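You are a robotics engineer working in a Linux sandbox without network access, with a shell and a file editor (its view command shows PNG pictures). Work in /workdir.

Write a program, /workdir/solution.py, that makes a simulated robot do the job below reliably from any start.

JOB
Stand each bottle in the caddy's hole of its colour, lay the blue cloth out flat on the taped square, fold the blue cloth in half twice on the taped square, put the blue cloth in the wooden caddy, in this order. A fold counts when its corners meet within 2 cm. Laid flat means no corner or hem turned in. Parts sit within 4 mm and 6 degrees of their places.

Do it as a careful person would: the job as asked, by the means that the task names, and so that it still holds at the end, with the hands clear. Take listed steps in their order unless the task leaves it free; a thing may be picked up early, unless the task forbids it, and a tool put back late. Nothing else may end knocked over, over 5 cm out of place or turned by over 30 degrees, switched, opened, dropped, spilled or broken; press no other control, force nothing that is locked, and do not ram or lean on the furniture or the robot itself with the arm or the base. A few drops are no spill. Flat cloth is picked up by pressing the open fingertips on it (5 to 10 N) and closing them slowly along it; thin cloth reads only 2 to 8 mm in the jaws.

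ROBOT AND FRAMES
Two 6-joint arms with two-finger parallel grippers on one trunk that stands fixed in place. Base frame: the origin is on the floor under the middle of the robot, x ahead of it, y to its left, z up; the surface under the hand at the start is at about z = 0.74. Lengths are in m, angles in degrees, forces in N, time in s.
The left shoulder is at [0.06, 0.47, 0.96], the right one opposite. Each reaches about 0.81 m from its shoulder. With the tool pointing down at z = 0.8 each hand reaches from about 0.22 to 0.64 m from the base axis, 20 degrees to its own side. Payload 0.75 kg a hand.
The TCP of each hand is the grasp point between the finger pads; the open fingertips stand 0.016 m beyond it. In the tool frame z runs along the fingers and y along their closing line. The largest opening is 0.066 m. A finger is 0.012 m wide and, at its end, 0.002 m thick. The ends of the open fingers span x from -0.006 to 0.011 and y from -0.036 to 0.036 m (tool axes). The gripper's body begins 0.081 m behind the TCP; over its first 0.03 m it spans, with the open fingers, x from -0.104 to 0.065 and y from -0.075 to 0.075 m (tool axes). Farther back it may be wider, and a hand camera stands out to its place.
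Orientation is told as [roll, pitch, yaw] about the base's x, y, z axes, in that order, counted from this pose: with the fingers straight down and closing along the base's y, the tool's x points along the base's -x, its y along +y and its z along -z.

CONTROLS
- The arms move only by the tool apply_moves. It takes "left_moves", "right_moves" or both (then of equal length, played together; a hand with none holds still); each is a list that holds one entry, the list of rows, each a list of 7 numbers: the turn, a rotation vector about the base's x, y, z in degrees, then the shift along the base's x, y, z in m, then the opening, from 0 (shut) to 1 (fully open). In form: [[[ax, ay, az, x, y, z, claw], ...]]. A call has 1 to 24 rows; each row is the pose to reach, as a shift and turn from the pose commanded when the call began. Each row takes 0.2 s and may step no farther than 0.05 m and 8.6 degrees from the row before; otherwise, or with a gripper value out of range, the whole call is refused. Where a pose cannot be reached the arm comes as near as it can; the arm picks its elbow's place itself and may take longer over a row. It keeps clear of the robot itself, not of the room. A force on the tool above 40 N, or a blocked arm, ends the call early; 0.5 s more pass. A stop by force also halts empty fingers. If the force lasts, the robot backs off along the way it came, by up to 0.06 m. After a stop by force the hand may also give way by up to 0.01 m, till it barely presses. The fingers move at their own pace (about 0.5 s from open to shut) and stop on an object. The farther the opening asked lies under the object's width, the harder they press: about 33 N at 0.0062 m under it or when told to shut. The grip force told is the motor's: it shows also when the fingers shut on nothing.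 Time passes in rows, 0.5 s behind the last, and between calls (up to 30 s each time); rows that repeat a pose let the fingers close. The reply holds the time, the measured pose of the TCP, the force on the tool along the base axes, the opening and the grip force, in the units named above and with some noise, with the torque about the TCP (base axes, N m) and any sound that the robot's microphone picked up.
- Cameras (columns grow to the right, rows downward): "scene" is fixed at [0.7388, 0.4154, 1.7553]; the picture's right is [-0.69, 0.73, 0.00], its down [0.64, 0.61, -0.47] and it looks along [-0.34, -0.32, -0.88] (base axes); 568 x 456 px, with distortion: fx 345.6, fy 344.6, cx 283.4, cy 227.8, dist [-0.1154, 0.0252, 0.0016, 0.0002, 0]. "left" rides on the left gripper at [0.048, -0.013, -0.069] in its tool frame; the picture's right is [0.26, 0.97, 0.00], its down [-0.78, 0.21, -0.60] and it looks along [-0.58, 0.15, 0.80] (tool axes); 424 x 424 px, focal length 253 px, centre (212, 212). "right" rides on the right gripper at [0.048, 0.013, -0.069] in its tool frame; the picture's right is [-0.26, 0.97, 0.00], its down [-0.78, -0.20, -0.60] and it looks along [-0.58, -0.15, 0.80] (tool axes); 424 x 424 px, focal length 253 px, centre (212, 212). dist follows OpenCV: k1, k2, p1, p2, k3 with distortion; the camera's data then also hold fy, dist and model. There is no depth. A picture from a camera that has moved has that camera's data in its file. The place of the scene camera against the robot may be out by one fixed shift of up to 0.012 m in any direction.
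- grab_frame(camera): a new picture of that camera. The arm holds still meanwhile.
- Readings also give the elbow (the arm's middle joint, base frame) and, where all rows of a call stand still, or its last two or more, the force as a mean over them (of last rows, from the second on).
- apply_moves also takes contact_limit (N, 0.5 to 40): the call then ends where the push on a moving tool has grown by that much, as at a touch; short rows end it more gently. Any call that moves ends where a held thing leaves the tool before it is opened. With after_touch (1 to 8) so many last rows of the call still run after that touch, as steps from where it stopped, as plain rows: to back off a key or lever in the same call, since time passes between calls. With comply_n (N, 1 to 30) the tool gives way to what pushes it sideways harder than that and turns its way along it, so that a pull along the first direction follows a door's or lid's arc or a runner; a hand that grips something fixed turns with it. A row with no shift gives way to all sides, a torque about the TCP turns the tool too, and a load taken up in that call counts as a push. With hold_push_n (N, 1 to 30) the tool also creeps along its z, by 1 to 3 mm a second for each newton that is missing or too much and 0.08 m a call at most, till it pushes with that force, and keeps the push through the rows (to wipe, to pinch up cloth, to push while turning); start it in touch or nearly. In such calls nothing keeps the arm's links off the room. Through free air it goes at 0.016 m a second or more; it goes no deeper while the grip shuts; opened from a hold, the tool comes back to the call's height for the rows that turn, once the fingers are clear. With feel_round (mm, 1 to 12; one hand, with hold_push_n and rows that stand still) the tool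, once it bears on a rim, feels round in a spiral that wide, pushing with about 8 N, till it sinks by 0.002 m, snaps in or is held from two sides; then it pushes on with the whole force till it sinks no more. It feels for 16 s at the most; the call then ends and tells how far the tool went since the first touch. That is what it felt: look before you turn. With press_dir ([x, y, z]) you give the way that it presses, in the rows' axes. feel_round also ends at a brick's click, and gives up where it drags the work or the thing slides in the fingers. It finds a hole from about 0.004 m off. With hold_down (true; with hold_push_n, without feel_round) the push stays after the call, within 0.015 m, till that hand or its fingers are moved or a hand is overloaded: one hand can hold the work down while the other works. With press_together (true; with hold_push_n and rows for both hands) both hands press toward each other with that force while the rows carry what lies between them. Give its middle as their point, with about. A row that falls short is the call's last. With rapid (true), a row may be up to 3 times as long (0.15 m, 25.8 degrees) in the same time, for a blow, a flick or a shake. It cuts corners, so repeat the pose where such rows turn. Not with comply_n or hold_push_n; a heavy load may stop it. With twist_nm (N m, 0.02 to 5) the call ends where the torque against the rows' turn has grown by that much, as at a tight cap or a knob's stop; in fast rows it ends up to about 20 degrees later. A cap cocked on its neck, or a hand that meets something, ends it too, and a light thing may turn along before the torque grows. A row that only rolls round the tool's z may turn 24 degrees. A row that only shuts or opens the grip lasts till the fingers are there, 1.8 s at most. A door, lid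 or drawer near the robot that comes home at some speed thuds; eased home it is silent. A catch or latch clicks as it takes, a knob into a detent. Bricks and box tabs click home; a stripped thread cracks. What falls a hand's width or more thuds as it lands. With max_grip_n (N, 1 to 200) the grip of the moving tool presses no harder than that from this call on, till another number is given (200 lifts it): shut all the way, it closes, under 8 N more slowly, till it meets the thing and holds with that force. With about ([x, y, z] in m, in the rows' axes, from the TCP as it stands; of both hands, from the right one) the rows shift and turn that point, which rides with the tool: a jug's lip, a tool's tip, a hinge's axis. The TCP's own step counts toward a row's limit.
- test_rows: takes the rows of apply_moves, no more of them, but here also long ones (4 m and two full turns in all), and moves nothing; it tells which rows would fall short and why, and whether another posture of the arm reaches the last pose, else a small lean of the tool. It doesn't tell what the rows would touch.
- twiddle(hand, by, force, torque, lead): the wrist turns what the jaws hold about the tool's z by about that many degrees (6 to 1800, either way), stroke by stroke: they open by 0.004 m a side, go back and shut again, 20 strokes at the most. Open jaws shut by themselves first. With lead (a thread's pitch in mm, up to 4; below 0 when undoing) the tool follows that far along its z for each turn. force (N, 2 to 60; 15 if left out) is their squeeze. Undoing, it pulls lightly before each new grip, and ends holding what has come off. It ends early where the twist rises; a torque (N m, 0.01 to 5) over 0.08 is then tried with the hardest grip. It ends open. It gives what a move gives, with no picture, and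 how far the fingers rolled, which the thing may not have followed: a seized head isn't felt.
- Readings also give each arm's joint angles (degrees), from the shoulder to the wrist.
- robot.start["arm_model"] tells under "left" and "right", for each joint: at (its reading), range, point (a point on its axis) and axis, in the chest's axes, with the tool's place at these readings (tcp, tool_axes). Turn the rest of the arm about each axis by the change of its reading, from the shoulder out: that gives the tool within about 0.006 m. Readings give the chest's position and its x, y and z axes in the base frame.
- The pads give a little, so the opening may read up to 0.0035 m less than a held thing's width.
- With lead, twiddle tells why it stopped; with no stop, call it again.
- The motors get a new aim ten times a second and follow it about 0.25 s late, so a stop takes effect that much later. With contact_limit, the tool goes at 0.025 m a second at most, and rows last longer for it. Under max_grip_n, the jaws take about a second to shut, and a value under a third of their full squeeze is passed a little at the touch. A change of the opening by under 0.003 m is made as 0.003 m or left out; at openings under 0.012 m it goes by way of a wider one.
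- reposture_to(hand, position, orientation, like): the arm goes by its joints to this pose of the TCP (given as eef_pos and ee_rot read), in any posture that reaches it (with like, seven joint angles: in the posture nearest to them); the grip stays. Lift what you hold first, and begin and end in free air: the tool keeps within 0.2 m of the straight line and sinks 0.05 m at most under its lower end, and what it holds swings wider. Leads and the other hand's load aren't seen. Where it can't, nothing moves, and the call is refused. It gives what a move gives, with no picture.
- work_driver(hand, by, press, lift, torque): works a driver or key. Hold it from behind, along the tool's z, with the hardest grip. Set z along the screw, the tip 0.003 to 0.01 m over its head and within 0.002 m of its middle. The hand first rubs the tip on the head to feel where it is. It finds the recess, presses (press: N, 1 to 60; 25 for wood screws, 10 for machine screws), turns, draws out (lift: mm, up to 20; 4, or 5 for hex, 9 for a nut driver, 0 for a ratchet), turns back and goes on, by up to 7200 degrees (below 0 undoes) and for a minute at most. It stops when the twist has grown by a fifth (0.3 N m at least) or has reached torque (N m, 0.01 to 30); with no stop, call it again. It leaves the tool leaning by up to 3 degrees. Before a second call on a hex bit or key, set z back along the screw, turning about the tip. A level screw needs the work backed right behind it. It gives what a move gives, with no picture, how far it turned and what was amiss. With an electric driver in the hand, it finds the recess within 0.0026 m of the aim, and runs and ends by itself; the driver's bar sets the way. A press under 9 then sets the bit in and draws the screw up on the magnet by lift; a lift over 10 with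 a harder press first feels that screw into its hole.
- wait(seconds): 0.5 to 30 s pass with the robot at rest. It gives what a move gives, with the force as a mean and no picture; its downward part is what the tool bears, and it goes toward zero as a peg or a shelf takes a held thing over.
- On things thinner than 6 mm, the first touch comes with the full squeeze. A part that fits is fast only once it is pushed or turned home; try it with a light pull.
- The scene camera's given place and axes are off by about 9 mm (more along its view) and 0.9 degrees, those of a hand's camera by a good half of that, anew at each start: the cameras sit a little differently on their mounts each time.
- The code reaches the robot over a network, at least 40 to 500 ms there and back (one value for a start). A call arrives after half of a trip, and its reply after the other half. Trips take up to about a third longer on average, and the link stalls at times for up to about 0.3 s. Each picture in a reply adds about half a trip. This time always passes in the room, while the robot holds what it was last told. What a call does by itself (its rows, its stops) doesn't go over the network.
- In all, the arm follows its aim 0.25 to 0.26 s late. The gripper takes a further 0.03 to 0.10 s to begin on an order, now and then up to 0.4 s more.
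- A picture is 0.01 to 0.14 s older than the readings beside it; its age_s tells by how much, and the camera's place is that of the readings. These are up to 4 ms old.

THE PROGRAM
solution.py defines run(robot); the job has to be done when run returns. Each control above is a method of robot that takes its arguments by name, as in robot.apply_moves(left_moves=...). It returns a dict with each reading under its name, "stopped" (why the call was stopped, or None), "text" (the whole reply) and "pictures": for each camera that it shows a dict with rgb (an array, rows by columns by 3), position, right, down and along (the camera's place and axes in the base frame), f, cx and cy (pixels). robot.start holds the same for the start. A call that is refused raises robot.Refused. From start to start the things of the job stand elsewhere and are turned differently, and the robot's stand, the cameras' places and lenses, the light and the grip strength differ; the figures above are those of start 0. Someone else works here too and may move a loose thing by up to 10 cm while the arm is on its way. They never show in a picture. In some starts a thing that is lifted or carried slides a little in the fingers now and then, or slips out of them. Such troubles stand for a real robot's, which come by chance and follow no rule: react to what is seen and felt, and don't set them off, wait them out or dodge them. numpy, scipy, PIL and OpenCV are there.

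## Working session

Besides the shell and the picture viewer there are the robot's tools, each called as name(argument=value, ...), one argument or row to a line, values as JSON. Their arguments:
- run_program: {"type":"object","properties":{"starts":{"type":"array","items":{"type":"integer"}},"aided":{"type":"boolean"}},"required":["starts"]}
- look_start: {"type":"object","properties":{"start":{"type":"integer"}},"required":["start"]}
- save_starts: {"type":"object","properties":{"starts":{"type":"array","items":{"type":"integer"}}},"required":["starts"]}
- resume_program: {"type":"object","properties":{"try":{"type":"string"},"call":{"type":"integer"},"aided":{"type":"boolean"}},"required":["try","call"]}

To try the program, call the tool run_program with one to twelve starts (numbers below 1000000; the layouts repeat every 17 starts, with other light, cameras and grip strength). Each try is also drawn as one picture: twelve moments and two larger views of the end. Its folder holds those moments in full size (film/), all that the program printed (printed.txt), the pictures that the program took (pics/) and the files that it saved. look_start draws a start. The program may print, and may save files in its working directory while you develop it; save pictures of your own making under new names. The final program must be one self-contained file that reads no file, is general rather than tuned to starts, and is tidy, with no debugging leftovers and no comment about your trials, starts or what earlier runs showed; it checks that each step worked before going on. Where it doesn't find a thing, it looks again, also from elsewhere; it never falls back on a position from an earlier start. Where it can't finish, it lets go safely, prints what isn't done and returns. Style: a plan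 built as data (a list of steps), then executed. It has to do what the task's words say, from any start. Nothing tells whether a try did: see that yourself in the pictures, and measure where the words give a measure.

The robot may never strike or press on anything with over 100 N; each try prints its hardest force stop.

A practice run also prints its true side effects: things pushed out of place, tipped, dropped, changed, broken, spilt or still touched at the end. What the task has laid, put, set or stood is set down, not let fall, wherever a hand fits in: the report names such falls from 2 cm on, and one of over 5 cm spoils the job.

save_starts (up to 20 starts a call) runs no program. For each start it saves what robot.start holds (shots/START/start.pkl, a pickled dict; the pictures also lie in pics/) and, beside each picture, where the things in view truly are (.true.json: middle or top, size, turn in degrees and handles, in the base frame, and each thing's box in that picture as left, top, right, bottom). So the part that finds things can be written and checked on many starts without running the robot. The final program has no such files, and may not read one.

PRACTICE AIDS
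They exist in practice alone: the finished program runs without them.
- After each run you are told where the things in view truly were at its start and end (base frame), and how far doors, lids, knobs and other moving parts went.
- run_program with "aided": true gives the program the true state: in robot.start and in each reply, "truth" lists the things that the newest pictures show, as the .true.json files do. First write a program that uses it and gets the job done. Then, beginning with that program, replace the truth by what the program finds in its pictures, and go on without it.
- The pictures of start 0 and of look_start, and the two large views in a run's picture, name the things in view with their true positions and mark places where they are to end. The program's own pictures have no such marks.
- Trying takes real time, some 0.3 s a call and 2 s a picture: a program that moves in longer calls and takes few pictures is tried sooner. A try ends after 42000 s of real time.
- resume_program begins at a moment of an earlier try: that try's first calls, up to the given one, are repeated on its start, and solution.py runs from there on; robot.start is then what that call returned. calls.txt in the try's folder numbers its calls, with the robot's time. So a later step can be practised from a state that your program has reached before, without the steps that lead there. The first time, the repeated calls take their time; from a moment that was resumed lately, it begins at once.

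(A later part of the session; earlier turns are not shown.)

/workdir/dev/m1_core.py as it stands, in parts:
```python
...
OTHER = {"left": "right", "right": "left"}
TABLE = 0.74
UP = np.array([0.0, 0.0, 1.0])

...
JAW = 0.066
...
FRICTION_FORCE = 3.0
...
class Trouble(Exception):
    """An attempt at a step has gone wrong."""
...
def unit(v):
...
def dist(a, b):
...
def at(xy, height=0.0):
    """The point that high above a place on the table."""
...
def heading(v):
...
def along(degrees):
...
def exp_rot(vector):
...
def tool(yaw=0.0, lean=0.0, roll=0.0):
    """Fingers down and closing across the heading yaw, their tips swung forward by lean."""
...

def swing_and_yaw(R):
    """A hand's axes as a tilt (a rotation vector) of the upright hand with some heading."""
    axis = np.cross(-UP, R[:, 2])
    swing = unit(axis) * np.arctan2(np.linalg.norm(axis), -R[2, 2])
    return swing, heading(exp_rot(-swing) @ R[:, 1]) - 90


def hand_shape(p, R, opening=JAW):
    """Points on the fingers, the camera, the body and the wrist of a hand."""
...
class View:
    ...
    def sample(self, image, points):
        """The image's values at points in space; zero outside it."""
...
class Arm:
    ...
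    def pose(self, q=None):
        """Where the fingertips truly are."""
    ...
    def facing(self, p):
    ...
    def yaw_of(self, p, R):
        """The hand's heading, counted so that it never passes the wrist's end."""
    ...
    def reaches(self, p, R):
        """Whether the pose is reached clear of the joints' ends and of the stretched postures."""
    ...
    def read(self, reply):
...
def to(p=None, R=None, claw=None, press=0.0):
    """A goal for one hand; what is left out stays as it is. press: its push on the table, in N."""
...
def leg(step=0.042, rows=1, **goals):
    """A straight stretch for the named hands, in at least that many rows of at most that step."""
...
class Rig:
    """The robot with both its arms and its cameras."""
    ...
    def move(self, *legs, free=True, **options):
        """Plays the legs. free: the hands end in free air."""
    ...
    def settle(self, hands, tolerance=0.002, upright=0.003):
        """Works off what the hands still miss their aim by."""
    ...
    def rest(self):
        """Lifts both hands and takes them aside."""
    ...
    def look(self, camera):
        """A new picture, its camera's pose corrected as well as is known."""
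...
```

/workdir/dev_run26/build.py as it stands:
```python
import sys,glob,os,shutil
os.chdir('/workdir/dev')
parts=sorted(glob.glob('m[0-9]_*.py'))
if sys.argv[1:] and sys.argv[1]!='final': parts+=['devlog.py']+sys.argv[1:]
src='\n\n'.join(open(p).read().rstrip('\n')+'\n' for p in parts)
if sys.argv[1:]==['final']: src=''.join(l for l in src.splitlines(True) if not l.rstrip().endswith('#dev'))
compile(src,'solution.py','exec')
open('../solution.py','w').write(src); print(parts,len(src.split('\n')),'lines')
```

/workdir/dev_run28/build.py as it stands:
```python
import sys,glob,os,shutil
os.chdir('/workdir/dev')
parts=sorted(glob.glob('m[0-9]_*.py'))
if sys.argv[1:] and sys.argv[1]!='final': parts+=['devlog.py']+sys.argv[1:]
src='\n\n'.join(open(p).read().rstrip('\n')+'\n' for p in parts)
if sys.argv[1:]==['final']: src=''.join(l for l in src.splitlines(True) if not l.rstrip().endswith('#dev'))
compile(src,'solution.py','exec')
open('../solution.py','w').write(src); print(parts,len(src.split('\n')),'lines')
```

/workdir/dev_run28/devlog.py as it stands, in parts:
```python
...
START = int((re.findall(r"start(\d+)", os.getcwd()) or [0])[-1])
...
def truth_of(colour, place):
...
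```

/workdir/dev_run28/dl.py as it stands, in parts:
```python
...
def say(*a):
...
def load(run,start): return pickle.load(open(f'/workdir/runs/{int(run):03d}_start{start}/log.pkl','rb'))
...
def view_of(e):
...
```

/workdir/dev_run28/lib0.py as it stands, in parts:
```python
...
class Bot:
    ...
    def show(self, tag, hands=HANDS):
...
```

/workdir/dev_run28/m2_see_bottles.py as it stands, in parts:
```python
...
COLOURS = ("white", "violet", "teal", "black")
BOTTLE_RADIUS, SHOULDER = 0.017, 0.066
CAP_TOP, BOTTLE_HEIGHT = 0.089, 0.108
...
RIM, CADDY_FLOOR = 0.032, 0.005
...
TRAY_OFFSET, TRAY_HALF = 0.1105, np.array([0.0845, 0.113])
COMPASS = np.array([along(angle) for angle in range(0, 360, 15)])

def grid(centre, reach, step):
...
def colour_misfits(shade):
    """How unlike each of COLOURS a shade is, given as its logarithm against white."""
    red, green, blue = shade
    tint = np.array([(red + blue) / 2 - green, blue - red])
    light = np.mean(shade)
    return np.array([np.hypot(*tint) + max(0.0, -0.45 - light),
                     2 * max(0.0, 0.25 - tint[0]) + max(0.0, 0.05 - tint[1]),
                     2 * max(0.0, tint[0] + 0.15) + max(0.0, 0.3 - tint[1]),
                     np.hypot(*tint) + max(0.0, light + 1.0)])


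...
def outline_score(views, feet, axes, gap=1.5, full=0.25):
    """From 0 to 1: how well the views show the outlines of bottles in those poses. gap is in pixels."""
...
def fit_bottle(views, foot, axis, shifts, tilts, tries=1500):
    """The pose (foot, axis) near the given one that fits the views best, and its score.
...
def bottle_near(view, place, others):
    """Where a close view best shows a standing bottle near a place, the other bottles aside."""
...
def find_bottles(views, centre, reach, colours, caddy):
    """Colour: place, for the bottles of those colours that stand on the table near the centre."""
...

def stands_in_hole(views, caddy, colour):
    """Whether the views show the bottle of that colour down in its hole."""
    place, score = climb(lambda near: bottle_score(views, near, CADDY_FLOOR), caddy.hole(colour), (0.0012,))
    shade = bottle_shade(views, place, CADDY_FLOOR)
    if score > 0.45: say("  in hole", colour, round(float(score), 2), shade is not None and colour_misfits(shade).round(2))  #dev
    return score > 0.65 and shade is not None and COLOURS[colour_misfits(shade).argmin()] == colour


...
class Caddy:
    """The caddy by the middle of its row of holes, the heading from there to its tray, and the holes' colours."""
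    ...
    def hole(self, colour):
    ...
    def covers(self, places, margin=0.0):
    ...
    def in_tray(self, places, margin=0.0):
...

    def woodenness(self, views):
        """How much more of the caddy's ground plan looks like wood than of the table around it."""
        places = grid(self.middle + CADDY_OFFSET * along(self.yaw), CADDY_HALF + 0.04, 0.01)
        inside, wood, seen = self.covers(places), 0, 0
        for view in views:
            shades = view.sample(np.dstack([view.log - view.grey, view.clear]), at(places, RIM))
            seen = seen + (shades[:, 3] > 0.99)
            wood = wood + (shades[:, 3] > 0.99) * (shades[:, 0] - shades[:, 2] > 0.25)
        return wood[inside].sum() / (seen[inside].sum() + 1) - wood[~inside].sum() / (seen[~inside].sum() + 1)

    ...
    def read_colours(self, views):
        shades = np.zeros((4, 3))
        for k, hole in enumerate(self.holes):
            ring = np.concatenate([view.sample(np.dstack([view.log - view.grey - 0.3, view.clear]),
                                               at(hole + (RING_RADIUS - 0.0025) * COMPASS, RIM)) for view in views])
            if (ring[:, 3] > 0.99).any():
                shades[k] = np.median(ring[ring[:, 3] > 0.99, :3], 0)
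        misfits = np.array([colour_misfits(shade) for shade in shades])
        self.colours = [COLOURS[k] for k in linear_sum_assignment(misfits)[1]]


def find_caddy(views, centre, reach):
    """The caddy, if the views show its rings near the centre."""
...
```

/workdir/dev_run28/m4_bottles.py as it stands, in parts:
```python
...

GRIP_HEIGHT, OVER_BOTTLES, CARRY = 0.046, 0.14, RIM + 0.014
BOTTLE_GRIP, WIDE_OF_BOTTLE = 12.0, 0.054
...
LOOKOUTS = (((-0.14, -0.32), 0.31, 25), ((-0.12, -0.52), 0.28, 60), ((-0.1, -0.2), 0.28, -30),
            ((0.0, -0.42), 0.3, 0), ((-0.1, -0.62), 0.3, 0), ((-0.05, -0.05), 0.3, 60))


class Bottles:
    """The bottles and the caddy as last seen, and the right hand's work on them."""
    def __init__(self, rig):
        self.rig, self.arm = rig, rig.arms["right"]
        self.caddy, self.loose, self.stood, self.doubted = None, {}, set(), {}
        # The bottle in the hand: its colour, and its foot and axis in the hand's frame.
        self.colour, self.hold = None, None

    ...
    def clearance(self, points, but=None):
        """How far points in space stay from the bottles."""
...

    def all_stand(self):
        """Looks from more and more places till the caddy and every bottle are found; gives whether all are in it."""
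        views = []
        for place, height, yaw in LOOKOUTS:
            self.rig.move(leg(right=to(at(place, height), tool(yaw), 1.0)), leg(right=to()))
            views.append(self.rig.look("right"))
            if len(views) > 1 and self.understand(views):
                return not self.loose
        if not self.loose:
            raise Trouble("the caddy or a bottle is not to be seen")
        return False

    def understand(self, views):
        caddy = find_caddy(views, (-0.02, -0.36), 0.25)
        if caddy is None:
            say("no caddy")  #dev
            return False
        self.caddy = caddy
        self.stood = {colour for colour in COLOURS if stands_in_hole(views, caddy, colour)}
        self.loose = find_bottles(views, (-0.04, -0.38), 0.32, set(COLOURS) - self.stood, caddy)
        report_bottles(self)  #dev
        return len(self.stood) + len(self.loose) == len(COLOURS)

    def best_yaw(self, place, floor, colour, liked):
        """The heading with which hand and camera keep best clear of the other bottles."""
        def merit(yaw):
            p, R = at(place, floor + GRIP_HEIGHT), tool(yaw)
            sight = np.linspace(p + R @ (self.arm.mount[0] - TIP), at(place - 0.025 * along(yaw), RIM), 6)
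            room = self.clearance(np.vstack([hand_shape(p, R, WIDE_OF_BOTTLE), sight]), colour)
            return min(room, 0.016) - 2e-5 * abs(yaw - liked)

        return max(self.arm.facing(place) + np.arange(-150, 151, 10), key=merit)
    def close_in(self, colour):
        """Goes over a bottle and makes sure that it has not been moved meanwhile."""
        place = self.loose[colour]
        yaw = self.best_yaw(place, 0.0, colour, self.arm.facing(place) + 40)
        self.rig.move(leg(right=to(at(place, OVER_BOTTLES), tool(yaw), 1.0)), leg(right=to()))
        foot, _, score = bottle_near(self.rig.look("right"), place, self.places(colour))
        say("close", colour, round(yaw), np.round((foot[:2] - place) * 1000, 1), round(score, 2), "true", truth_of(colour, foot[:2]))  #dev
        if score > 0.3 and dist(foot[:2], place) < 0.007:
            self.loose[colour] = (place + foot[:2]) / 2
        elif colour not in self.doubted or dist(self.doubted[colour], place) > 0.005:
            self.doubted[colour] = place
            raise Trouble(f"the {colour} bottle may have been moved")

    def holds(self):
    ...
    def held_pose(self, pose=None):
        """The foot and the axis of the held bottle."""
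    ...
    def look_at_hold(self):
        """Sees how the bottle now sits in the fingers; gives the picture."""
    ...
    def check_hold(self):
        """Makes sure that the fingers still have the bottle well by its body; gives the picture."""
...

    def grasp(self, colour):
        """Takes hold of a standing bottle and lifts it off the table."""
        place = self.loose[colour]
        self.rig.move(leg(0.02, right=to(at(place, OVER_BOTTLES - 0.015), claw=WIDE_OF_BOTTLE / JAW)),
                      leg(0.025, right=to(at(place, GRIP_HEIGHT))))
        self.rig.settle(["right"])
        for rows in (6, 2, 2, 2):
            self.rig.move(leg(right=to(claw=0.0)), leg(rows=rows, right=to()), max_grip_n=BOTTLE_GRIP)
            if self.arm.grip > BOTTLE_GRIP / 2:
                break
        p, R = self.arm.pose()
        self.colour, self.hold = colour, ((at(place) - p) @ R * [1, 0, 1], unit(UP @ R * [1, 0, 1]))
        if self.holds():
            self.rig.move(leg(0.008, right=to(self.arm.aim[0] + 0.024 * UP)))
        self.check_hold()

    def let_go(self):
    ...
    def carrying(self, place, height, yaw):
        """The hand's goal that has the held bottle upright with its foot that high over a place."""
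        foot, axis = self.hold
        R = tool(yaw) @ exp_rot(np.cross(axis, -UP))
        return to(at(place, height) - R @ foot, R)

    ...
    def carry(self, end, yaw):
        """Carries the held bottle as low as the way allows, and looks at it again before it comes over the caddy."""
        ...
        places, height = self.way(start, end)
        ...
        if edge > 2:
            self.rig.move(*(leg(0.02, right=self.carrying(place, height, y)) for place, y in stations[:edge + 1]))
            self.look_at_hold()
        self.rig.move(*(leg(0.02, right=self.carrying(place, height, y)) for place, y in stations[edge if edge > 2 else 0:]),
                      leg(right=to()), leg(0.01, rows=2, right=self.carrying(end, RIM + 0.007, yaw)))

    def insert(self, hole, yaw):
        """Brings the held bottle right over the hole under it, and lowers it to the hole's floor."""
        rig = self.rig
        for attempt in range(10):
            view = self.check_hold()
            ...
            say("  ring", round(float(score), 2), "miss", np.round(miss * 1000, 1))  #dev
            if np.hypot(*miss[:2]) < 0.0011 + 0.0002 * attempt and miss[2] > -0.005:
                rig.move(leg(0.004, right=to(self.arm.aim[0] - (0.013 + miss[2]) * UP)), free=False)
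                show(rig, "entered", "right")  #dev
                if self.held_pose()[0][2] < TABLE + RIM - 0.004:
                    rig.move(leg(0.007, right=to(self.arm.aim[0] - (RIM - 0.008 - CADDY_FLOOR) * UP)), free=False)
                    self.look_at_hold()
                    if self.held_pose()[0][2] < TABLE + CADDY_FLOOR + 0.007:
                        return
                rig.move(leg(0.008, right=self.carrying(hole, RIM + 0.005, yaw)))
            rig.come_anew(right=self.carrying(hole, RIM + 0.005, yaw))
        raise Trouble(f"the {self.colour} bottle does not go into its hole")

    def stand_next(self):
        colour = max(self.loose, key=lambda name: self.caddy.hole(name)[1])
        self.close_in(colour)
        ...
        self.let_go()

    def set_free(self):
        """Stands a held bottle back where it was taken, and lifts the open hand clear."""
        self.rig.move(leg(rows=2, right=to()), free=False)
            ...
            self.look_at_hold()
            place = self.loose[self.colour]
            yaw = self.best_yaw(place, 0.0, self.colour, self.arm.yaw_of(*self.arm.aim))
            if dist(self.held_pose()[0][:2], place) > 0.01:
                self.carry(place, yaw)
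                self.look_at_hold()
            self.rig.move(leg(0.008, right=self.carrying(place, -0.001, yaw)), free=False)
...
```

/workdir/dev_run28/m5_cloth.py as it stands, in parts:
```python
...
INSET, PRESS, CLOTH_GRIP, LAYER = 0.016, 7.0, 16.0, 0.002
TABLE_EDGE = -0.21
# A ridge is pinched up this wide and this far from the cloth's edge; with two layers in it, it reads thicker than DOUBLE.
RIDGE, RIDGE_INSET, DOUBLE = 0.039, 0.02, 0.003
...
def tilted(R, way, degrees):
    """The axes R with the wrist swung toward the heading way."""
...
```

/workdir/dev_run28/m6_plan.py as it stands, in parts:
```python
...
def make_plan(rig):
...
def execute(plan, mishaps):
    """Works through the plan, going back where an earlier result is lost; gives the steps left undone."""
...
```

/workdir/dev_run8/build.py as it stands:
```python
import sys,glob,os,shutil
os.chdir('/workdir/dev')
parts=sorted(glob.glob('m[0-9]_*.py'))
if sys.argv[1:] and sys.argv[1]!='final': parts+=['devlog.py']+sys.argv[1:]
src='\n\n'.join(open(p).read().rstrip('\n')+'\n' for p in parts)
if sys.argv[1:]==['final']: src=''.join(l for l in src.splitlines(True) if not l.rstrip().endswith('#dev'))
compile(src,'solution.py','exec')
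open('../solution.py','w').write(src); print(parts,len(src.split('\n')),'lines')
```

View /workdir/tmp/sheet.png

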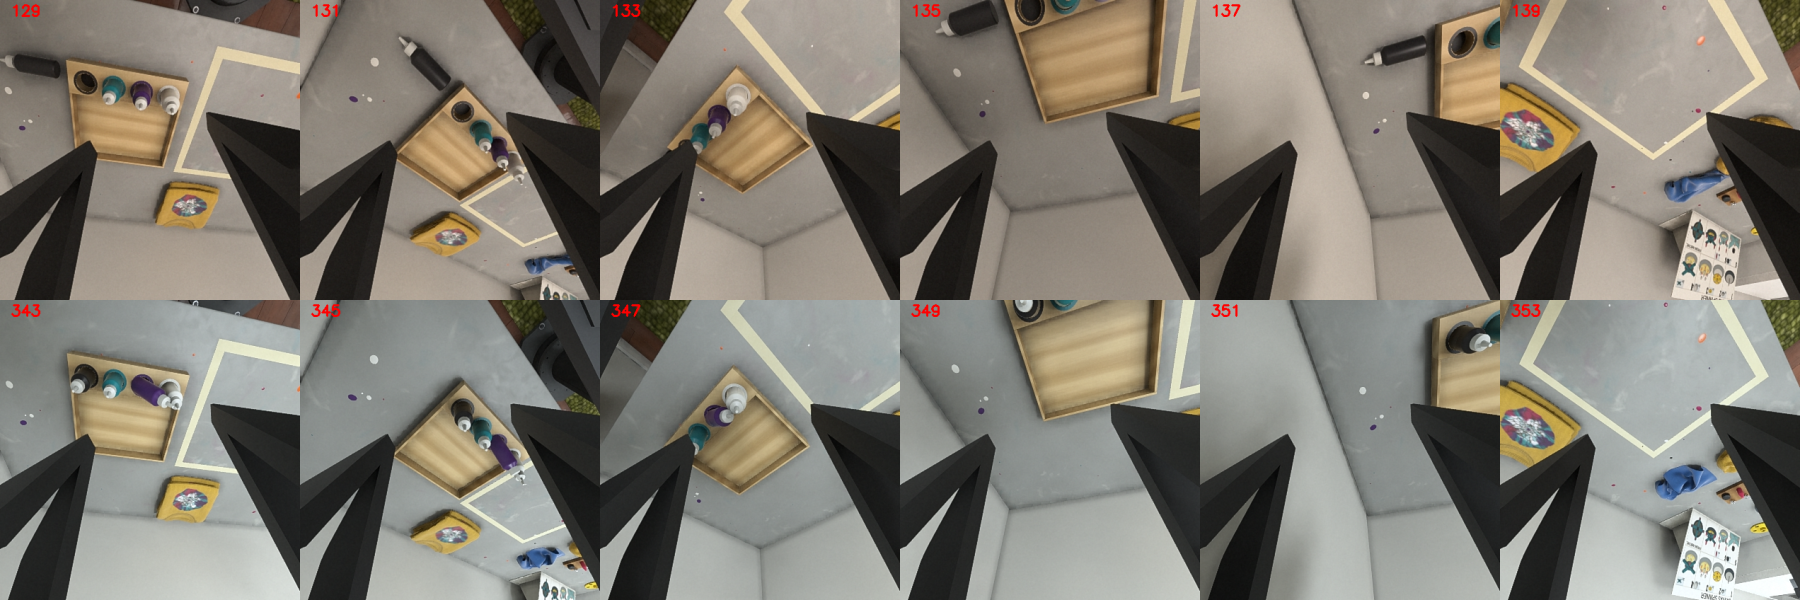

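```bash
cd /workdir/dev; cat > ed.py <<'EOF'
def edit(path, pairs):
    s=open(path).read()
    for a,b in pairs:
        assert s.count(a)==1,(path,s.count(a),a[:70])
        s=s.replace(a,b)
    open(path,'w').write(s)
EOF
python3 - <<'EOF'
from ed import edit
edit('m2_see_bottles.py',[
('''def stands_in_hole(''','''def find_fallen(views, colours, caddy, others):
    """Colour, foot and axis of a bottle of those colours that lies, leans or stands on the caddy; or None."""
    places = grid(BOTTLE_GROUND, 0.32, 0.01)
    places = places[(places[:, 0] > TABLE_EDGE) & (cdist(places, np.r_[others, [[9, 9]]]).min(1) > 0.025)]
    floors = np.where(caddy.in_tray(places), CADDY_FLOOR, RIM * caddy.covers(places))
    poses = []
    for tilt, step in ((0, 360), (30, 45), (90, 18)):
        rise, slant = along(tilt)
        near = (floors > 0) | (tilt == 90)
        for axis in (np.r_[slant * along(way), rise] for way in range(0, 360, step)):
            feet = at(places[near] - 0.04 * axis[:2]) + (floors[near, None] + BOTTLE_RADIUS * slant * (1 if tilt == 90 else -1)) * UP
            scores = outline_score(views, feet, np.tile(axis, (len(feet), 1)), 4, 0.4)
            poses += [(scores[k], feet[k], axis) for k in np.argsort(-scores)[:2]]
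    rated = []
    for _, foot, axis in sorted(poses, key=lambda pose: -pose[0])[:14]:
        foot, axis, score = fit_bottle(views, foot, axis, np.eye(3) * 0.006, np.eye(3) * 0.12, 500)
        shades = np.array([view.sample(np.dstack([view.log, view.clear]), foot + np.c_[[0.02, 0.04, 0.055, 0.083]] * axis) for view in views])
        shades = shades[(shades[..., 3] > 0.99).all(1), :, :3]
        if len(shades):
            misfits = colour_misfits(np.median(shades[:, :3] - shades[:, 3:], (0, 1)))
            rated.append((score - misfits.min() / 2, COLOURS[misfits.argmin()], foot, axis))
    say("  fallen", [(round(float(s), 2), c, np.round(f - at([0, 0]), 3).tolist(), np.round(a, 2).tolist()) for s, c, f, a in sorted(rated, key=lambda e: -e[0])[:5]])  #dev
    return max((entry for entry in rated if entry[0] > 0.33 and entry[1] in colours), key=lambda entry: entry[0], default=(0,))[1:] or None


def stands_in_hole('''),
('''COMPASS = ''','''BOTTLE_GROUND = (-0.04, -0.38)
COMPASS = '''),
])
edit('m1_core.py',[('''TABLE = 0.74
''','''TABLE, TABLE_EDGE = 0.74, -0.21
''')])
edit('m5_cloth.py',[('''TABLE_EDGE = -0.21
''','')])
EOF
cat > t62.py <<'EOF'
from dl import *
import time
caddy=Caddy(np.array([-0.0675,-0.35]),0.0,["black","teal","violet","white"])
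for run,s,sel,col in ((26,35,lambda L:[e for e in L if 128<e['n']<140],'black'),(28,37,lambda L:L[-6:],'violet')):
    es=sel(load(run,s)); vs=[view_of(e) for e in es]; t=time.time()
    others=np.array([caddy.hole(c) for c in COLOURS if c!=col])
    print(find_fallen(vs,{col},caddy,others), round(time.time()-t,1), np.array(es[0]['truth'][col+' squeeze bottle']['centre'])-es[0]['origin']-[0,0,TABLE])
EOF
V=1 python3 t62.py
```

```text
  fallen [(0.75, 'white', [0.317, -0.212, 0.026], [-0.99, 0.09, -0.13]), (0.74, 'white', [0.314, -0.21, 0.023], [-0.99, 0.07, -0.09]), (0.7, 'white', [0.308, -0.212, 0.025], [-0.99, 0.11, -0.06]), (0.7, 'white', [0.206, -0.106, 0.008], [0.1, -0.99, 0.1]), (0.69, 'white', [0.197, -0.11, 0.017], [0.26, -0.96, -0.06])]
None 10.4 [-0.078 -0.546  0.017]
  fallen [(0.73, 'white', [0.325, -0.215, 0.026], [-0.98, 0.16, -0.07]), (0.73, 'white', [0.314, -0.207, 0.02], [-1.0, 0.03, -0.05]), (0.73, 'white', [0.319, -0.209, 0.023], [-0.99, 0.06, -0.09]), (0.69, 'white', [0.31, -0.218, 0.031], [-0.98, 0.17, -0.09]), (0.68, 'white', [0.205, -0.107, 0.015], [0.13, -0.99, -0.0])]
('violet', array([ 0.2441, -0.2051,  0.7544]), array([ 0.9892, -0.0025,  0.1467])) 10.4 [-0.066 -0.302  0.069]
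```

```bash
cd /workdir/dev; python3 - <<'EOF'
from ed import edit
s=open('m2_see_bottles.py').read()
a=s.index('def find_fallen'); b=s.index('def stands_in_hole')
s=s[:a]+'''def colour_score(views, feet, axes, colour):
    """From 0 to 1: how well the views show a plain body of that colour and a white cap on bottles in those poses."""
    total, counted = 0, 0
    for view in views:
        across = 0.011 * unit(np.cross(axes, feet - view.p))
        points = [feet + level * axes + side * across for level in (0.01, 0.032, 0.055) for side in (-1, 0, 1)]
        shades = view.sample(np.dstack([view.log - view.grey - WHITE, view.clear]), np.array([*points, feet + 0.083 * axes]))
        misfits, seen = colour_misfits(shades[..., :3].T), (shades[..., 3] > 0.99).all(0)
        likeness = np.exp(-3 * misfits[COLOURS.index(colour), :, :-1].mean(1) - 2 * misfits[0, :, -1])
        total, counted = total + likeness * seen, counted + seen
    return total / (counted + 0.2)


def find_fallen(views, colour, caddy, others):
    """The foot and axis of a bottle that lies, leans or stands on the caddy; or None."""
    places = grid(BOTTLE_GROUND, 0.32, 0.01)
    places = places[(np.abs(places[:, 0]) < -TABLE_EDGE) & (cdist(places, np.r_[others, [[9, 9]]]).min(1) > 0.025)]
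    floors = np.where(caddy.in_tray(places), CADDY_FLOOR, RIM * caddy.covers(places))
    guesses = []
    for tilt, step in ((0, 360), (30, 45), (90, 18)):
        (rise, slant), lying = along(tilt), tilt == 90
        middles = (at(places) + np.outer(floors + (BOTTLE_RADIUS if lying else 0.04 * rise - slant * 0.01), UP))[lying | (floors > 0)]
        for way in range(0, 360, step):
            axes = np.tile(np.r_[slant * along(way), rise], (len(middles), 1))
            feet = middles - 0.04 * axes
            scores = outline_score(views, feet, axes, 4, 0.4) * colour_score(views, feet, axes, colour)
            guesses += [(scores[k], feet[k], axes[k]) for k in np.argsort(-scores)[:2]]
    fits = [fit_bottle(views, foot, axis, np.eye(3) * 0.006, np.eye(3) * 0.12, 500)
            for _, foot, axis in sorted(guesses, key=lambda guess: -guess[0])[:10]]
    scores = [score * np.sqrt(colour_score(views, foot[None], axis[None], colour)[0]) for foot, axis, score in fits]
    say("  fallen", colour, [(round(s, 2), round(f[2], 2), np.round(f[0] + 0.054 * f[1] - at([0, 0]), 3).tolist(), np.round(f[1], 2).tolist()) for s, f in sorted(zip(scores, fits), key=lambda e: -e[0])[:4]])  #dev
    return fits[np.argmax(scores)][:2] if max(scores) > 0.3 else None


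'''+s[b:]
open('m2_see_bottles.py','w').write(s)
edit('m2_see_bottles.py',[
('''    """How unlike each of COLOURS a shade is, given as its logarithm against white."""
    red, green, blue = shade
    tint = np.array([(red + blue) / 2 - green, blue - red])
    light = np.mean(shade)
    return np.array([np.hypot(*tint) + max(0.0, -0.45 - light),
                     2 * max(0.0, 0.25 - tint[0]) + max(0.0, 0.05 - tint[1]),
                     2 * max(0.0, tint[0] + 0.15) + max(0.0, 0.3 - tint[1]),
                     np.hypot(*tint) + max(0.0, light + 1.0)])
''','''    """How unlike each of COLOURS a shade is, given as its logarithm against white."""
    red, green, blue = shade
    purple, cold, light = (red + blue) / 2 - green, blue - red, (red + green + blue) / 3
    return np.array([np.hypot(purple, cold) + np.maximum(0, -0.45 - light),
                     2 * np.maximum(0, 0.25 - purple) + np.maximum(0, 0.05 - cold),
                     2 * np.maximum(0, purple + 0.15) + np.maximum(0, 0.3 - cold),
                     np.hypot(purple, cold) + np.maximum(0, light + 1.0)])
'''),
('''view.log - view.grey - 0.3, view.clear''','''view.log - view.grey - WHITE, view.clear'''),
('''BOTTLE_RADIUS, SHOULDER = ''','''# How much brighter white is than the table, as a logarithm.
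WHITE = 0.3
BOTTLE_RADIUS, SHOULDER = '''),
])
EOF
cat > t62.py <<'EOF'
from dl import *
import time
caddy=Caddy(np.array([-0.0675,-0.35]),0.0,["black","teal","violet","white"])
for run,s,sel,col in ((26,35,lambda L:[e for e in L if 128<e['n']<140],'black'),(28,37,lambda L:L[-6:],'violet')):
    es=sel(load(run,s)); vs=[view_of(e) for e in es]; t=time.time()
    others=np.array([caddy.hole(c) for c in COLOURS if c!=col])
    print(find_fallen(vs,col,caddy,others), round(time.time()-t,1), np.array(es[0]['truth'][col+' squeeze bottle']['centre'])-es[0]['origin']-[0,0,TABLE])
    for c in ('white','teal'): find_fallen(vs,c,caddy,np.r_[caddy.holes,[[-0.078,-0.546]]])
EOF
V=1 python3 t62.py
```

```text
  fallen black [(np.float64(0.64), 0.79, [-0.077, -0.545, 0.014], [-0.01, -1.0, 0.03]), (np.float64(0.63), 0.78, [-0.077, -0.545, 0.014], [-0.01, -1.0, 0.03]), (np.float64(0.63), 0.7, [-0.076, -0.548, 0.011], [-0.06, -0.97, 0.25]), (np.float64(0.62), 0.79, [-0.077, -0.545, 0.015], [-0.01, -1.0, 0.03])]
(array([-0.0764, -0.4912,  0.7527]), array([-0.0077, -0.9996,  0.0281])) 11.6 [-0.078 -0.546  0.017]
  fallen white [(np.float64(0.44), 0.49, [-0.096, -0.601, 0.019], [0.62, 0.77, 0.18]), (np.float64(0.22), 0.51, [0.17, -0.175, 0.032], [0.06, 0.99, 0.09]), (np.float64(0.2), 0.57, [0.179, -0.105, 0.024], [0.2, -0.98, -0.0]), (np.float64(0.2), 0.57, [0.181, -0.102, 0.023], [0.09, -0.99, 0.09])]
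  fallen teal [(np.float64(0.47), 0.68, [-0.077, -0.39, 0.085], [-0.18, -0.1, 0.98]), (np.float64(0.4), 0.71, [-0.069, -0.342, 0.067], [0.07, 0.73, 0.68]), (np.float64(0.31), 0.65, [-0.075, -0.39, 0.063], [0.25, 0.43, 0.87]), (np.float64(0.27), 0.65, [-0.084, -0.406, 0.036], [-0.41, -0.91, 0.02])]
  fallen violet [(np.float64(0.71), 0.78, [-0.067, -0.3, 0.069], [0.04, 0.6, 0.8]), (np.float64(0.71), 0.78, [-0.067, -0.3, 0.069], [0.04, 0.6, 0.8]), (np.float64(0.69), 0.78, [-0.067, -0.3, 0.069], [0.05, 0.59, 0.81]), (np.float64(0.55), 0.7, [-0.062, -0.296, 0.067], [-0.17, 0.4, 0.9])]
(array([-0.0689, -0.3322,  0.7658]), array([0.0389, 0.598 , 0.8006])) 8.8 [-0.066 -0.302  0.069]
  fallen white [(np.float64(0.42), 0.53, [0.174, -0.122, 0.015], [0.57, -0.81, -0.11]), (np.float64(0.42), 0.51, [0.171, -0.117, 0.017], [0.52, -0.85, -0.03]), (np.float64(0.39), 0.54, [0.177, -0.121, 0.019], [0.1, -1.0, 0.01]), (np.float64(0.39), 0.54, [0.178, -0.113, 0.018], [0.08, -1.0, 0.02])]
  fallen teal [(np.float64(0.25), 0.6, [-0.085, -0.352, 0.047], [-0.47, 0.87, 0.13]), (np.float64(0.25), 0.61, [-0.087, -0.406, 0.044], [-0.42, -0.9, 0.12]), (np.float64(0.25), 0.64, [-0.077, -0.392, 0.062], [0.36, 0.44, 0.82]), (np.float64(0.25), 0.61, [-0.086, -0.348, 0.043], [-0.55, 0.81, 0.21])]
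```

```bash
cd /workdir/dev; python3 - <<'EOF'
from ed import edit
edit('m1_core.py',[
('''def swing_and_yaw(R):
    """A hand's axes as a tilt (a rotation vector) of the upright hand with some heading."""
    axis = np.cross(-UP, R[:, 2])
    swing = unit(axis) * np.arctan2(np.linalg.norm(axis), -R[2, 2])
''','''def swing_from(a, b):
    """The shortest turn (a rotation vector) that takes the direction a to b."""
    axis = np.cross(a, b)
    return unit(axis) * np.arctan2(np.linalg.norm(axis), a @ b)


def swing_and_yaw(R):
    """A hand's axes as a tilt (a rotation vector) of the upright hand with some heading."""
    swing = swing_from(-UP, R[:, 2])
''')])
edit('m2_see_bottles.py',[
('''    floors = np.where(caddy.in_tray(places), CADDY_FLOOR, RIM * caddy.covers(places))
    guesses = []
''','''    floors, guesses = caddy.surface(places), []
'''),
('''        (rise, slant), lying = along(tilt), tilt == 90
        middles = (at(places) + np.outer(floors + (BOTTLE_RADIUS if lying else 0.04 * rise - slant * 0.01), UP))[lying | (floors > 0)]
''','''        rise, slant = along(tilt)
        heights = floors + max(BOTTLE_RADIUS, 0.04 * rise - 0.01 * slant)
        middles = (at(places) + np.outer(heights, UP))[(tilt != 30) | (floors > 0)]
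'''),
('if max(scores) > 0.3 else None','if max(scores) > 0.5 else None'),
('''    def woodenness(''','''    def surface(self, places, margin=0.0):
        """How high over the table a thing comes to rest at each of the places."""
        return np.where(self.in_tray(places, -margin), CADDY_FLOOR, RIM * self.covers(places, margin))

    def woodenness('''),
])
edit('m4_bottles.py',[
('GRIP_HEIGHT, OVER_BOTTLES, CARRY = 0.046, 0.14, RIM + 0.014','GRIP_HEIGHT, OVER_BOTTLES, LIFT, CARRY = 0.046, 0.14, 0.024, RIM + 0.014'),
('''(-0.05, -0.05), 0.3, 60))
''','''(-0.05, -0.05), 0.3, 60))
# Places on the bare square where a fallen bottle may be stood up.
STANDING_ROOM = np.array([(-0.03, -0.11), (-0.12, -0.1), (0.03, -0.15)])
'''),
('''        self.caddy, self.loose, self.stood, self.doubted = None, {}, set(), {}
''','''        self.caddy, self.loose, self.stood, self.doubted, self.fallen = None, {}, set(), {}, None
'''),
('''    def all_stand(self):
        """Looks from more and more places till the caddy and every bottle are found; gives whether all are in it."""
        views = []
        for place, height, yaw in LOOKOUTS:
            self.rig.move(leg(right=to(at(place, height), tool(yaw), 1.0)), leg(right=to()))
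            views.append(self.rig.look("right"))
            if len(views) > 1 and self.understand(views):
                return not self.loose
        if not self.loose:
            raise Trouble("the caddy or a bottle is not to be seen")
        return False
''','''    def look_from(self, place, height, yaw):
        self.rig.move(leg(right=to(at(place, height), tool(yaw), 1.0)), leg(right=to()))
        return self.rig.look("right")

    def all_stand(self):
        """Looks from more and more places till the caddy and every bottle are found; gives whether all are in it."""
        views, self.fallen = [], None
        for lookout in LOOKOUTS:
            views.append(self.look_from(*lookout))
            if len(views) > 1 and self.understand(views):
                return not self.loose
        for colour in COLOURS:
            if self.caddy and not self.fallen and colour not in {*self.stood, *self.loose}:
                pose = find_fallen(views, colour, self.caddy, self.places())
                self.fallen = pose and (colour, *pose)
        if not self.loose and not self.fallen:
            raise Trouble("the caddy or a bottle is not to be seen")
        return False

    def find_caddy_again(self):
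        self.caddy = find_caddy([self.look_from(*lookout) for lookout in LOOKOUTS[:2]], BOTTLE_GROUND, 0.27) or self.caddy
'''),
('find_caddy(views, (-0.02, -0.36), 0.25)','find_caddy(views, BOTTLE_GROUND, 0.27)'),
('if stands_in_hole(views, caddy, colour)}','if stands_in_hole(views[:2], caddy, colour) or stands_in_hole(views, caddy, colour)}'),
('find_bottles(views, (-0.04, -0.38), 0.32,','find_bottles(views, BOTTLE_GROUND, 0.32,'),
('''            p, R = at(place, floor + GRIP_HEIGHT), tool(yaw)
''','''            p, R = self.carrying(place, floor, yaw)[:2] if self.holds() else (at(place, floor + GRIP_HEIGHT), tool(yaw))
'''),
('''            return min(room, 0.016) - 2e-5 * abs(yaw - liked)
''','''            return min(room, 0.016) - 2e-5 * abs(yaw - liked) - 0.01 * (not self.arm.reaches(p, R))
'''),
('''        self.rig.move(leg(right=to(at(place, OVER_BOTTLES), tool(yaw), 1.0)), leg(right=to()))
        foot, _, score = bottle_near(self.rig.look("right"), place, self.places(colour))
''','''        foot, _, score = bottle_near(self.look_from(place, OVER_BOTTLES, yaw), place, self.places(colour))
'''),
('''    def grasp(self, colour):
        """Takes hold of a standing bottle and lifts it off the table."""
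        place = self.loose[colour]
        self.rig.move(leg(0.02, right=to(at(place, OVER_BOTTLES - 0.015), claw=WIDE_OF_BOTTLE / JAW)),
                      leg(0.025, right=to(at(place, GRIP_HEIGHT))))
        self.rig.settle(["right"])
''','''    def shut_on(self, colour, foot, axis):
        """Shuts the fingers on the bottle between them."""
        self.rig.settle(["right"])
'''),
('''        self.colour, self.hold = colour, ((at(place) - p) @ R * [1, 0, 1], unit(UP @ R * [1, 0, 1]))
        if self.holds():
            self.rig.move(leg(0.008, right=to(self.arm.aim[0] + 0.024 * UP)))
        self.check_hold()
''','''        self.colour, self.hold = colour, ((foot - p) @ R * [1, 0, 1], unit(axis @ R * [1, 0, 1]))
        if not self.holds():
            raise Trouble("the fingers have not caught the bottle")

    def grasp(self, colour):
        """Takes hold of a standing bottle and lifts it off the table."""
        place = self.loose[colour]
        self.rig.move(leg(0.02, right=to(at(place, OVER_BOTTLES - 0.015), claw=WIDE_OF_BOTTLE / JAW)),
                      leg(0.025, right=to(at(place, GRIP_HEIGHT))))
        self.shut_on(colour, at(place), UP)
        self.rig.move(leg(0.008, right=to(self.arm.aim[0] + LIFT * UP)))
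        self.check_hold()
'''),
('R = tool(yaw) @ exp_rot(np.cross(axis, -UP))','R = tool(yaw) @ exp_rot(swing_from(axis, -UP))'),
('''            self.rig.move(*(leg(0.02, right=self.carrying(place, height, y)) for place, y in stations[:edge + 1]))
            self.look_at_hold()
''','''            low = LIFT if height == CARRY else height
            self.rig.move(*(leg(0.02, right=self.carrying(place, low, y)) for place, y in stations[:edge + 1]),
                          leg(0.012, right=self.carrying(stations[edge][0], height, stations[edge][1])))
            self.look_at_hold()
'''),
('''            if np.hypot(*miss[:2]) < 0.0011 + 0.0002 * attempt and miss[2] > -0.005:
                rig.move(leg(0.004, right=to(self.arm.aim[0] - (0.013 + miss[2]) * UP)), free=False)
                show(rig, "entered", "right")  #dev
                if self.held_pose()[0][2] < TABLE + RIM - 0.004:
                    rig.move(leg(0.007, right=to(self.arm.aim[0] - (RIM - 0.008 - CADDY_FLOOR) * UP)), free=False)
                    self.look_at_hold()
                    if self.held_pose()[0][2] < TABLE + CADDY_FLOOR + 0.007:
                        return
                rig.move(leg(0.008, right=self.carrying(hole, RIM + 0.005, yaw)))
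''','''            if np.hypot(*miss[:2]) < 0.0008 + 0.00015 * attempt and miss[2] > -0.005:
                rig.move(leg(0.004, right=to(self.arm.aim[0] - (0.013 + miss[2]) * UP)), free=False)
                show(rig, "entered", "right")  #dev
                if self.arm.force[2] < FRICTION_FORCE + 2.2 + 0.3 * attempt and self.is_down(RIM - 0.004):
                    rig.move(leg(0.007, right=to(self.arm.aim[0] - (RIM - 0.008 - CADDY_FLOOR) * UP)), free=False)
                    show(rig, "bottom", "right")  #dev
                    if self.is_down(CADDY_FLOOR + 0.007):
                        return
                rig.move(leg(0.008, right=to(self.arm.aim[0] + (TABLE + RIM + 0.005 - self.held_pose(self.arm.aim)[0][2]) * UP)))
                self.check_hold()
'''),
('''    def insert(self, hole, yaw):''','''    def is_down(self, level):
        """Whether the held bottle is seen to be upright, with its foot under that level."""
        self.look_at_hold()
        foot, axis = self.held_pose()
        return foot[2] < TABLE + level and np.hypot(*axis[:2]) < 0.06

    def insert(self, hole, yaw):'''),
('for attempt in range(10):','for attempt in range(12):'),
('''    def stand_next(self):
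''','''    def righting_grip(self, foot, axis):
        """The hand's pose at a fallen bottle from which it can best bring it upright."""
        def merit(option):
            lean, p, R = option
            shape = hand_shape(p, R, WIDE_OF_BOTTLE)
            over = shape[:, 2] - TABLE - self.caddy.surface(shape[:, :2], 0.003) - 0.1 * np.linalg.norm(shape - p, axis=1)
            return min(over.min(), self.clearance(shape) - 0.008, 0.0) - 1e-5 * abs(lean) - (not self.arm.reaches(p, R))

        options = []
        for turn, lean in product(range(0, 360, 30), (0, -25, 25, -50, 50, 56)):
            R = exp_rot(swing_from(UP, axis)) @ tool(heading(axis) + turn, lean)
            options.append((lean, foot + 0.046 * axis + 0.007 * R[:, 2], R))
        best = max(options, key=merit)
        say("  righting", best[0], round(merit(best), 4), np.round(swing_and_yaw(best[2])[1]))  #dev
        if merit(best) < -0.02:
            raise Trouble("the fallen bottle is out of reach")
        return best[1:]

    def pick_up_fallen(self, colour, foot, axis):
        """Takes hold of a bottle that lies or leans, and stands it on the table."""
        middle = (foot + axis * BOTTLE_HEIGHT / 2)[:2]
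        views = [self.look_from(middle, 0.2, self.arm.facing(middle) + turn) for turn in (-35, 35)]
        foot, axis, score = fit_bottle(views, foot, axis, np.eye(3) * 0.005, np.eye(3) * 0.08)
        say("FALLEN", colour, round(score, 2), np.round(foot - at([0, 0]), 3), np.round(axis, 2), truth_of(colour, (foot + axis * 0.054)[:2]))  #dev
        if score < 0.4:
            raise Trouble(f"the {colour} bottle is not where it seemed to be")
        p, R = self.righting_grip(foot, axis)
        over = p - 0.04 * R[:, 2]
        self.rig.move(leg(right=to(at(over, 0.2), R, WIDE_OF_BOTTLE / JAW)), leg(0.03, right=to(over)), leg(0.015, right=to(p)))
        place = max(STANDING_ROOM, key=lambda room: min([0.13, *np.linalg.norm(self.places() - room, axis=1)]))
        self.loose[colour] = place
        self.shut_on(colour, foot, axis)
        yaw = self.best_yaw(place, 0.0, colour, self.arm.facing(place))
        self.rig.move(leg(0.008, right=to(p + 0.01 * axis + 0.015 * UP)), leg(0.025, right=to(at(p, 0.19))),
                      leg(0.03, right=self.carrying(place, 0.14, yaw)), leg(0.025, right=self.carrying(place, LIFT, yaw)))
        self.set_free()

    def stand_next(self):
        if self.fallen:
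            return self.pick_up_fallen(*self.fallen)
'''),
('''        """Stands a held bottle back where it was taken, and lifts the open hand clear."""''','''        """Stands a held bottle on its place on the table, and lifts the open hand clear."""'''),
('''            place = self.loose[self.colour]
            yaw = self.best_yaw(place, 0.0, self.colour, self.arm.yaw_of(*self.arm.aim))
            if dist(self.held_pose()[0][:2], place) > 0.01:
                self.carry(place, yaw)
''','''            place, yaw = self.loose[self.colour], self.arm.yaw_of(*self.arm.aim)
            if dist(self.held_pose()[0][:2], place) > 0.02:
                yaw = self.best_yaw(place, 0.0, self.colour, yaw)
                self.carry(place, yaw)
'''),
])
EOF
sed -n '/def insert/,/def righting/p' m4_bottles.py
```

```text
    def insert(self, hole, yaw):
        """Brings the held bottle right over the hole under it, and lowers it to the hole's floor."""
        rig = self.rig
        for attempt in range(12):
            view = self.check_hold()
            found, score = climb(lambda near: ring_score([view], near, 0.001, 0.4), hole, (0.002, 0.0006, 0.0002))
            if score < 0.22:
                raise Trouble("the hole is not under the bottle")
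            hole, miss = found, self.held_pose(view.tool)[0] - at(found, RIM + 0.005)
            say("  ring", round(float(score), 2), "miss", np.round(miss * 1000, 1))  #dev
            if np.hypot(*miss[:2]) < 0.0008 + 0.00015 * attempt and miss[2] > -0.005:
                rig.move(leg(0.004, right=to(self.arm.aim[0] - (0.013 + miss[2]) * UP)), free=False)
                show(rig, "entered", "right")  #dev
                if self.arm.force[2] < FRICTION_FORCE + 2.2 + 0.3 * attempt and self.is_down(RIM - 0.004):
                    rig.move(leg(0.007, right=to(self.arm.aim[0] - (RIM - 0.008 - CADDY_FLOOR) * UP)), free=False)
                    show(rig, "bottom", "right")  #dev
                    if self.is_down(CADDY_FLOOR + 0.007):
                        return
                rig.move(leg(0.008, right=to(self.arm.aim[0] + (TABLE + RIM + 0.005 - self.held_pose(self.arm.aim)[0][2]) * UP)))
                self.check_hold()
            rig.come_anew(right=self.carrying(hole, RIM + 0.005, yaw))
        raise Trouble(f"the {self.colour} bottle does not go into its hole")

    def righting_grip(self, foot, axis):
```

```bash
cd /workdir/dev; cat > e14.py <<'EOF'
@harness
def run(robot):
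    rig, mishaps = Rig(robot), (Trouble, robot.Refused)
    plan = make_plan(rig)
    b = plan[1].act.__self__
    execute(plan[:1], mishaps)
    V = int(os.environ.get("V", START))
    rng = np.random.default_rng(V)
    for k in range(3):
        try:
            b.all_stand()
            colour = COLOURS[V % 4]
            b.close_in(colour); b.grasp(colour)
            where = [b.loose[colour], b.caddy.tray + [-0.02, 0.0], np.array([-0.05, -0.54]), np.array([-0.14, -0.12]), b.caddy.hole(colour) + [0.008, 0.004], np.array([0.05, -0.18])][V % 6]
            floor = float(b.caddy.surface(where[None])[0])
            yaw = b.best_yaw(where, floor, colour, 0)
            p, R = b.carrying(where, floor + 0.012, yaw)[:2]
            way = [heading(where - b.caddy.middle) + 70, rng.uniform(-60, 60), rng.uniform(-60, 0), rng.uniform(0, 90), 0, rng.uniform(90, 180)][V % 6]
            T = tilted(np.eye(3), way, 0 if V % 6 == 4 else 32)
            rig.move(leg(0.03, right=to(at(b.arm.aim[0], 0.19))), leg(0.03, right=to(at(p, 0.19), R)), leg(0.02, right=to(at(where, floor + 0.012) + T @ (p - at(where, floor + 0.012)), T @ R)))
            b.hold = None
            rig.move(leg(right=to(claw=1.0)), leg(rows=4, right=to()), leg(0.03, right=to(at(p, 0.2))))
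            break
        except mishaps as e:
            say("SETUP", e); b.set_free()
    execute([plan[1]._replace(tries=9)], mishaps)
    rig.rest()
EOF
python3 build.py e14.py; V=3 timeout 600 python3 mock.py 2>&1 | grep -v "rated\|in hole\|hold\|settle" | cut -c1-170 | tail -30
```

```text
['m1_core.py', 'm2_see_bottles.py', 'm3_see_cloth.py', 'm4_bottles.py', 'm5_cloth.py', 'm6_plan.py', 'devlog.py', 'e14.py'] 2198 lines
[160 t=231.9] BOTTLES caddy [-0.0678 -0.3502] 0.3 btvw true [-0.0675 -0.35    0.756 ] stood {'white': ([-9.3, 267.4], 0.0, 0), 'teal': ([86.4, 82.0], 0.0, 0), 'violet': (
[162 t=236.2] BOTTLES caddy [-0.0678 -0.3502] 0.3 btvw true [-0.0675 -0.35    0.756 ] stood {'white': ([-9.3, 267.4], 0.0, 0), 'teal': ([86.4, 82.0], 0.0, 0), 'violet': (
[162 t=236.2]   fallen black [(np.float64(0.36), 0.45, [-0.136, -0.072, 0.011], [-0.21, 0.96, -0.2]), (np.float64(0.31), 0.45, [-0.136, -0.074, 0.01], [-0.23, 0.97, -0.09
stand each bottle in its hole: the caddy or a bottle is not to be seen
[162 t=236.2] MISHAP stand each bottle in its hole the caddy or a bottle is not to be seen
[168 t=244.0] BOTTLES caddy [-0.068 -0.35 ] 0.5 btvw true [-0.0675 -0.35    0.756 ] stood {'white': ([-9.8, 267.6], 0.0, 0), 'teal': ([86.2, 82.2], 0.0, 0), 'violet': ([7
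[170 t=247.9] BOTTLES caddy [-0.0678 -0.3502] 0.3 btvw true [-0.0675 -0.35    0.756 ] stood {'white': ([-9.3, 267.4], 0.0, 0), 'teal': ([86.4, 82.0], 0.0, 0), 'violet': (
[172 t=250.4] BOTTLES caddy [-0.0678 -0.3502] 0.3 btvw true [-0.0675 -0.35    0.756 ] stood {'white': ([-9.3, 267.4], 0.0, 0), 'teal': ([86.4, 82.0], 0.0, 0), 'violet': (
[174 t=252.9] BOTTLES caddy [-0.0678 -0.3502] 0.3 btvw true [-0.0675 -0.35    0.756 ] stood {'white': ([-9.3, 267.4], 0.0, 0), 'teal': ([86.4, 82.0], 0.0, 0), 'violet': (
[176 t=257.2] BOTTLES caddy [-0.0678 -0.3502] 0.3 btvw true [-0.0675 -0.35    0.756 ] stood {'white': ([-9.3, 267.4], 0.0, 0), 'teal': ([86.4, 82.0], 0.0, 0), 'violet': (
[176 t=257.2]   fallen black [(np.float64(0.32), 0.46, [-0.136, -0.073, 0.009], [-0.24, 0.97, -0.07]), (np.float64(0.31), 0.45, [-0.136, -0.076, 0.014], [-0.23, 0.97, -0.
stand each bottle in its hole: the caddy or a bottle is not to be seen
[176 t=257.2] MISHAP stand each bottle in its hole the caddy or a bottle is not to be seen
[182 t=265.0] BOTTLES caddy [-0.068  -0.3502] 0.5 btvw true [-0.0675 -0.35    0.756 ] stood {'white': ([-9.8, 267.4], 0.0, 0), 'teal': ([86.2, 82.0], 0.0, 0), 'violet': (
[184 t=268.9] BOTTLES caddy [-0.0678 -0.3502] 0.3 btvw true [-0.0675 -0.35    0.756 ] stood {'white': ([-9.3, 267.4], 0.0, 0), 'teal': ([86.4, 82.0], 0.0, 0), 'violet': (
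[186 t=271.4] BOTTLES caddy [-0.0678 -0.3502] 0.3 btvw true [-0.0675 -0.35    0.756 ] stood {'white': ([-9.3, 267.4], 0.0, 0), 'teal': ([86.4, 82.0], 0.0, 0), 'violet': (
[188 t=273.9] BOTTLES caddy [-0.0677 -0.3502] 0.2 btvw true [-0.0675 -0.35    0.756 ] stood {'white': ([-9.1, 267.4], 0.0, 0), 'teal': ([86.4, 82.0], 0.0, 0), 'violet': (
[190 t=278.2] BOTTLES caddy [-0.0677 -0.3502] 0.2 btvw true [-0.0675 -0.35    0.756 ] stood {'white': ([-9.1, 267.4], 0.0, 0), 'teal': ([86.4, 82.0], 0.0, 0), 'violet': (
[190 t=278.2]   fallen black [(np.float64(0.32), 0.46, [-0.136, -0.073, 0.009], [-0.23, 0.97, -0.06]), (np.float64(0.32), 0.46, [-0.136, -0.074, 0.011], [-0.24, 0.97, -0.
stand each bottle in its hole: the caddy or a bottle is not to be seen
[190 t=278.2] MISHAP stand each bottle in its hole the caddy or a bottle is not to be seen
[196 t=286.0] BOTTLES caddy [-0.068  -0.3502] 0.5 btvw true [-0.0675 -0.35    0.756 ] stood {'white': ([-9.8, 267.4], 0.0, 0), 'teal': ([86.2, 82.0], 0.0, 0), 'violet': (
[198 t=289.9] BOTTLES caddy [-0.068  -0.3502] 0.5 btvw true [-0.0675 -0.35    0.756 ] stood {'white': ([-9.7, 267.4], 0.0, 0), 'teal': ([86.2, 82.0], 0.0, 0), 'violet': (
[200 t=292.4] BOTTLES caddy [-0.0677 -0.3502] 0.2 btvw true [-0.0675 -0.35    0.756 ] stood {'white': ([-9.0, 267.4], 0.0, 0), 'teal': ([86.4, 82.0], 0.0, 0), 'violet': (
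[202 t=294.9] BOTTLES caddy [-0.0677 -0.3502] 0.2 btvw true [-0.0675 -0.35    0.756 ] stood {'white': ([-9.0, 267.4], 0.0, 0), 'teal': ([86.4, 82.0], 0.0, 0), 'violet': (
[204 t=299.2] BOTTLES caddy [-0.0677 -0.3502] 0.2 btvw true [-0.0675 -0.35    0.756 ] stood {'white': ([-9.0, 267.4], 0.0, 0), 'teal': ([86.4, 82.0], 0.0, 0), 'violet': (
[204 t=299.2]   fallen black [(np.float64(0.33), 0.47, [-0.136, -0.073, 0.01], [-0.24, 0.97, -0.07]), (np.float64(0.31), 0.46, [-0.136, -0.073, 0.009], [-0.23, 0.97, -0.0
stand each bottle in its hole: the caddy or a bottle is not to be seen
[204 t=299.2] MISHAP stand each bottle in its hole the caddy or a bottle is not to be seen
[207 t=305.1] real seconds 276
```

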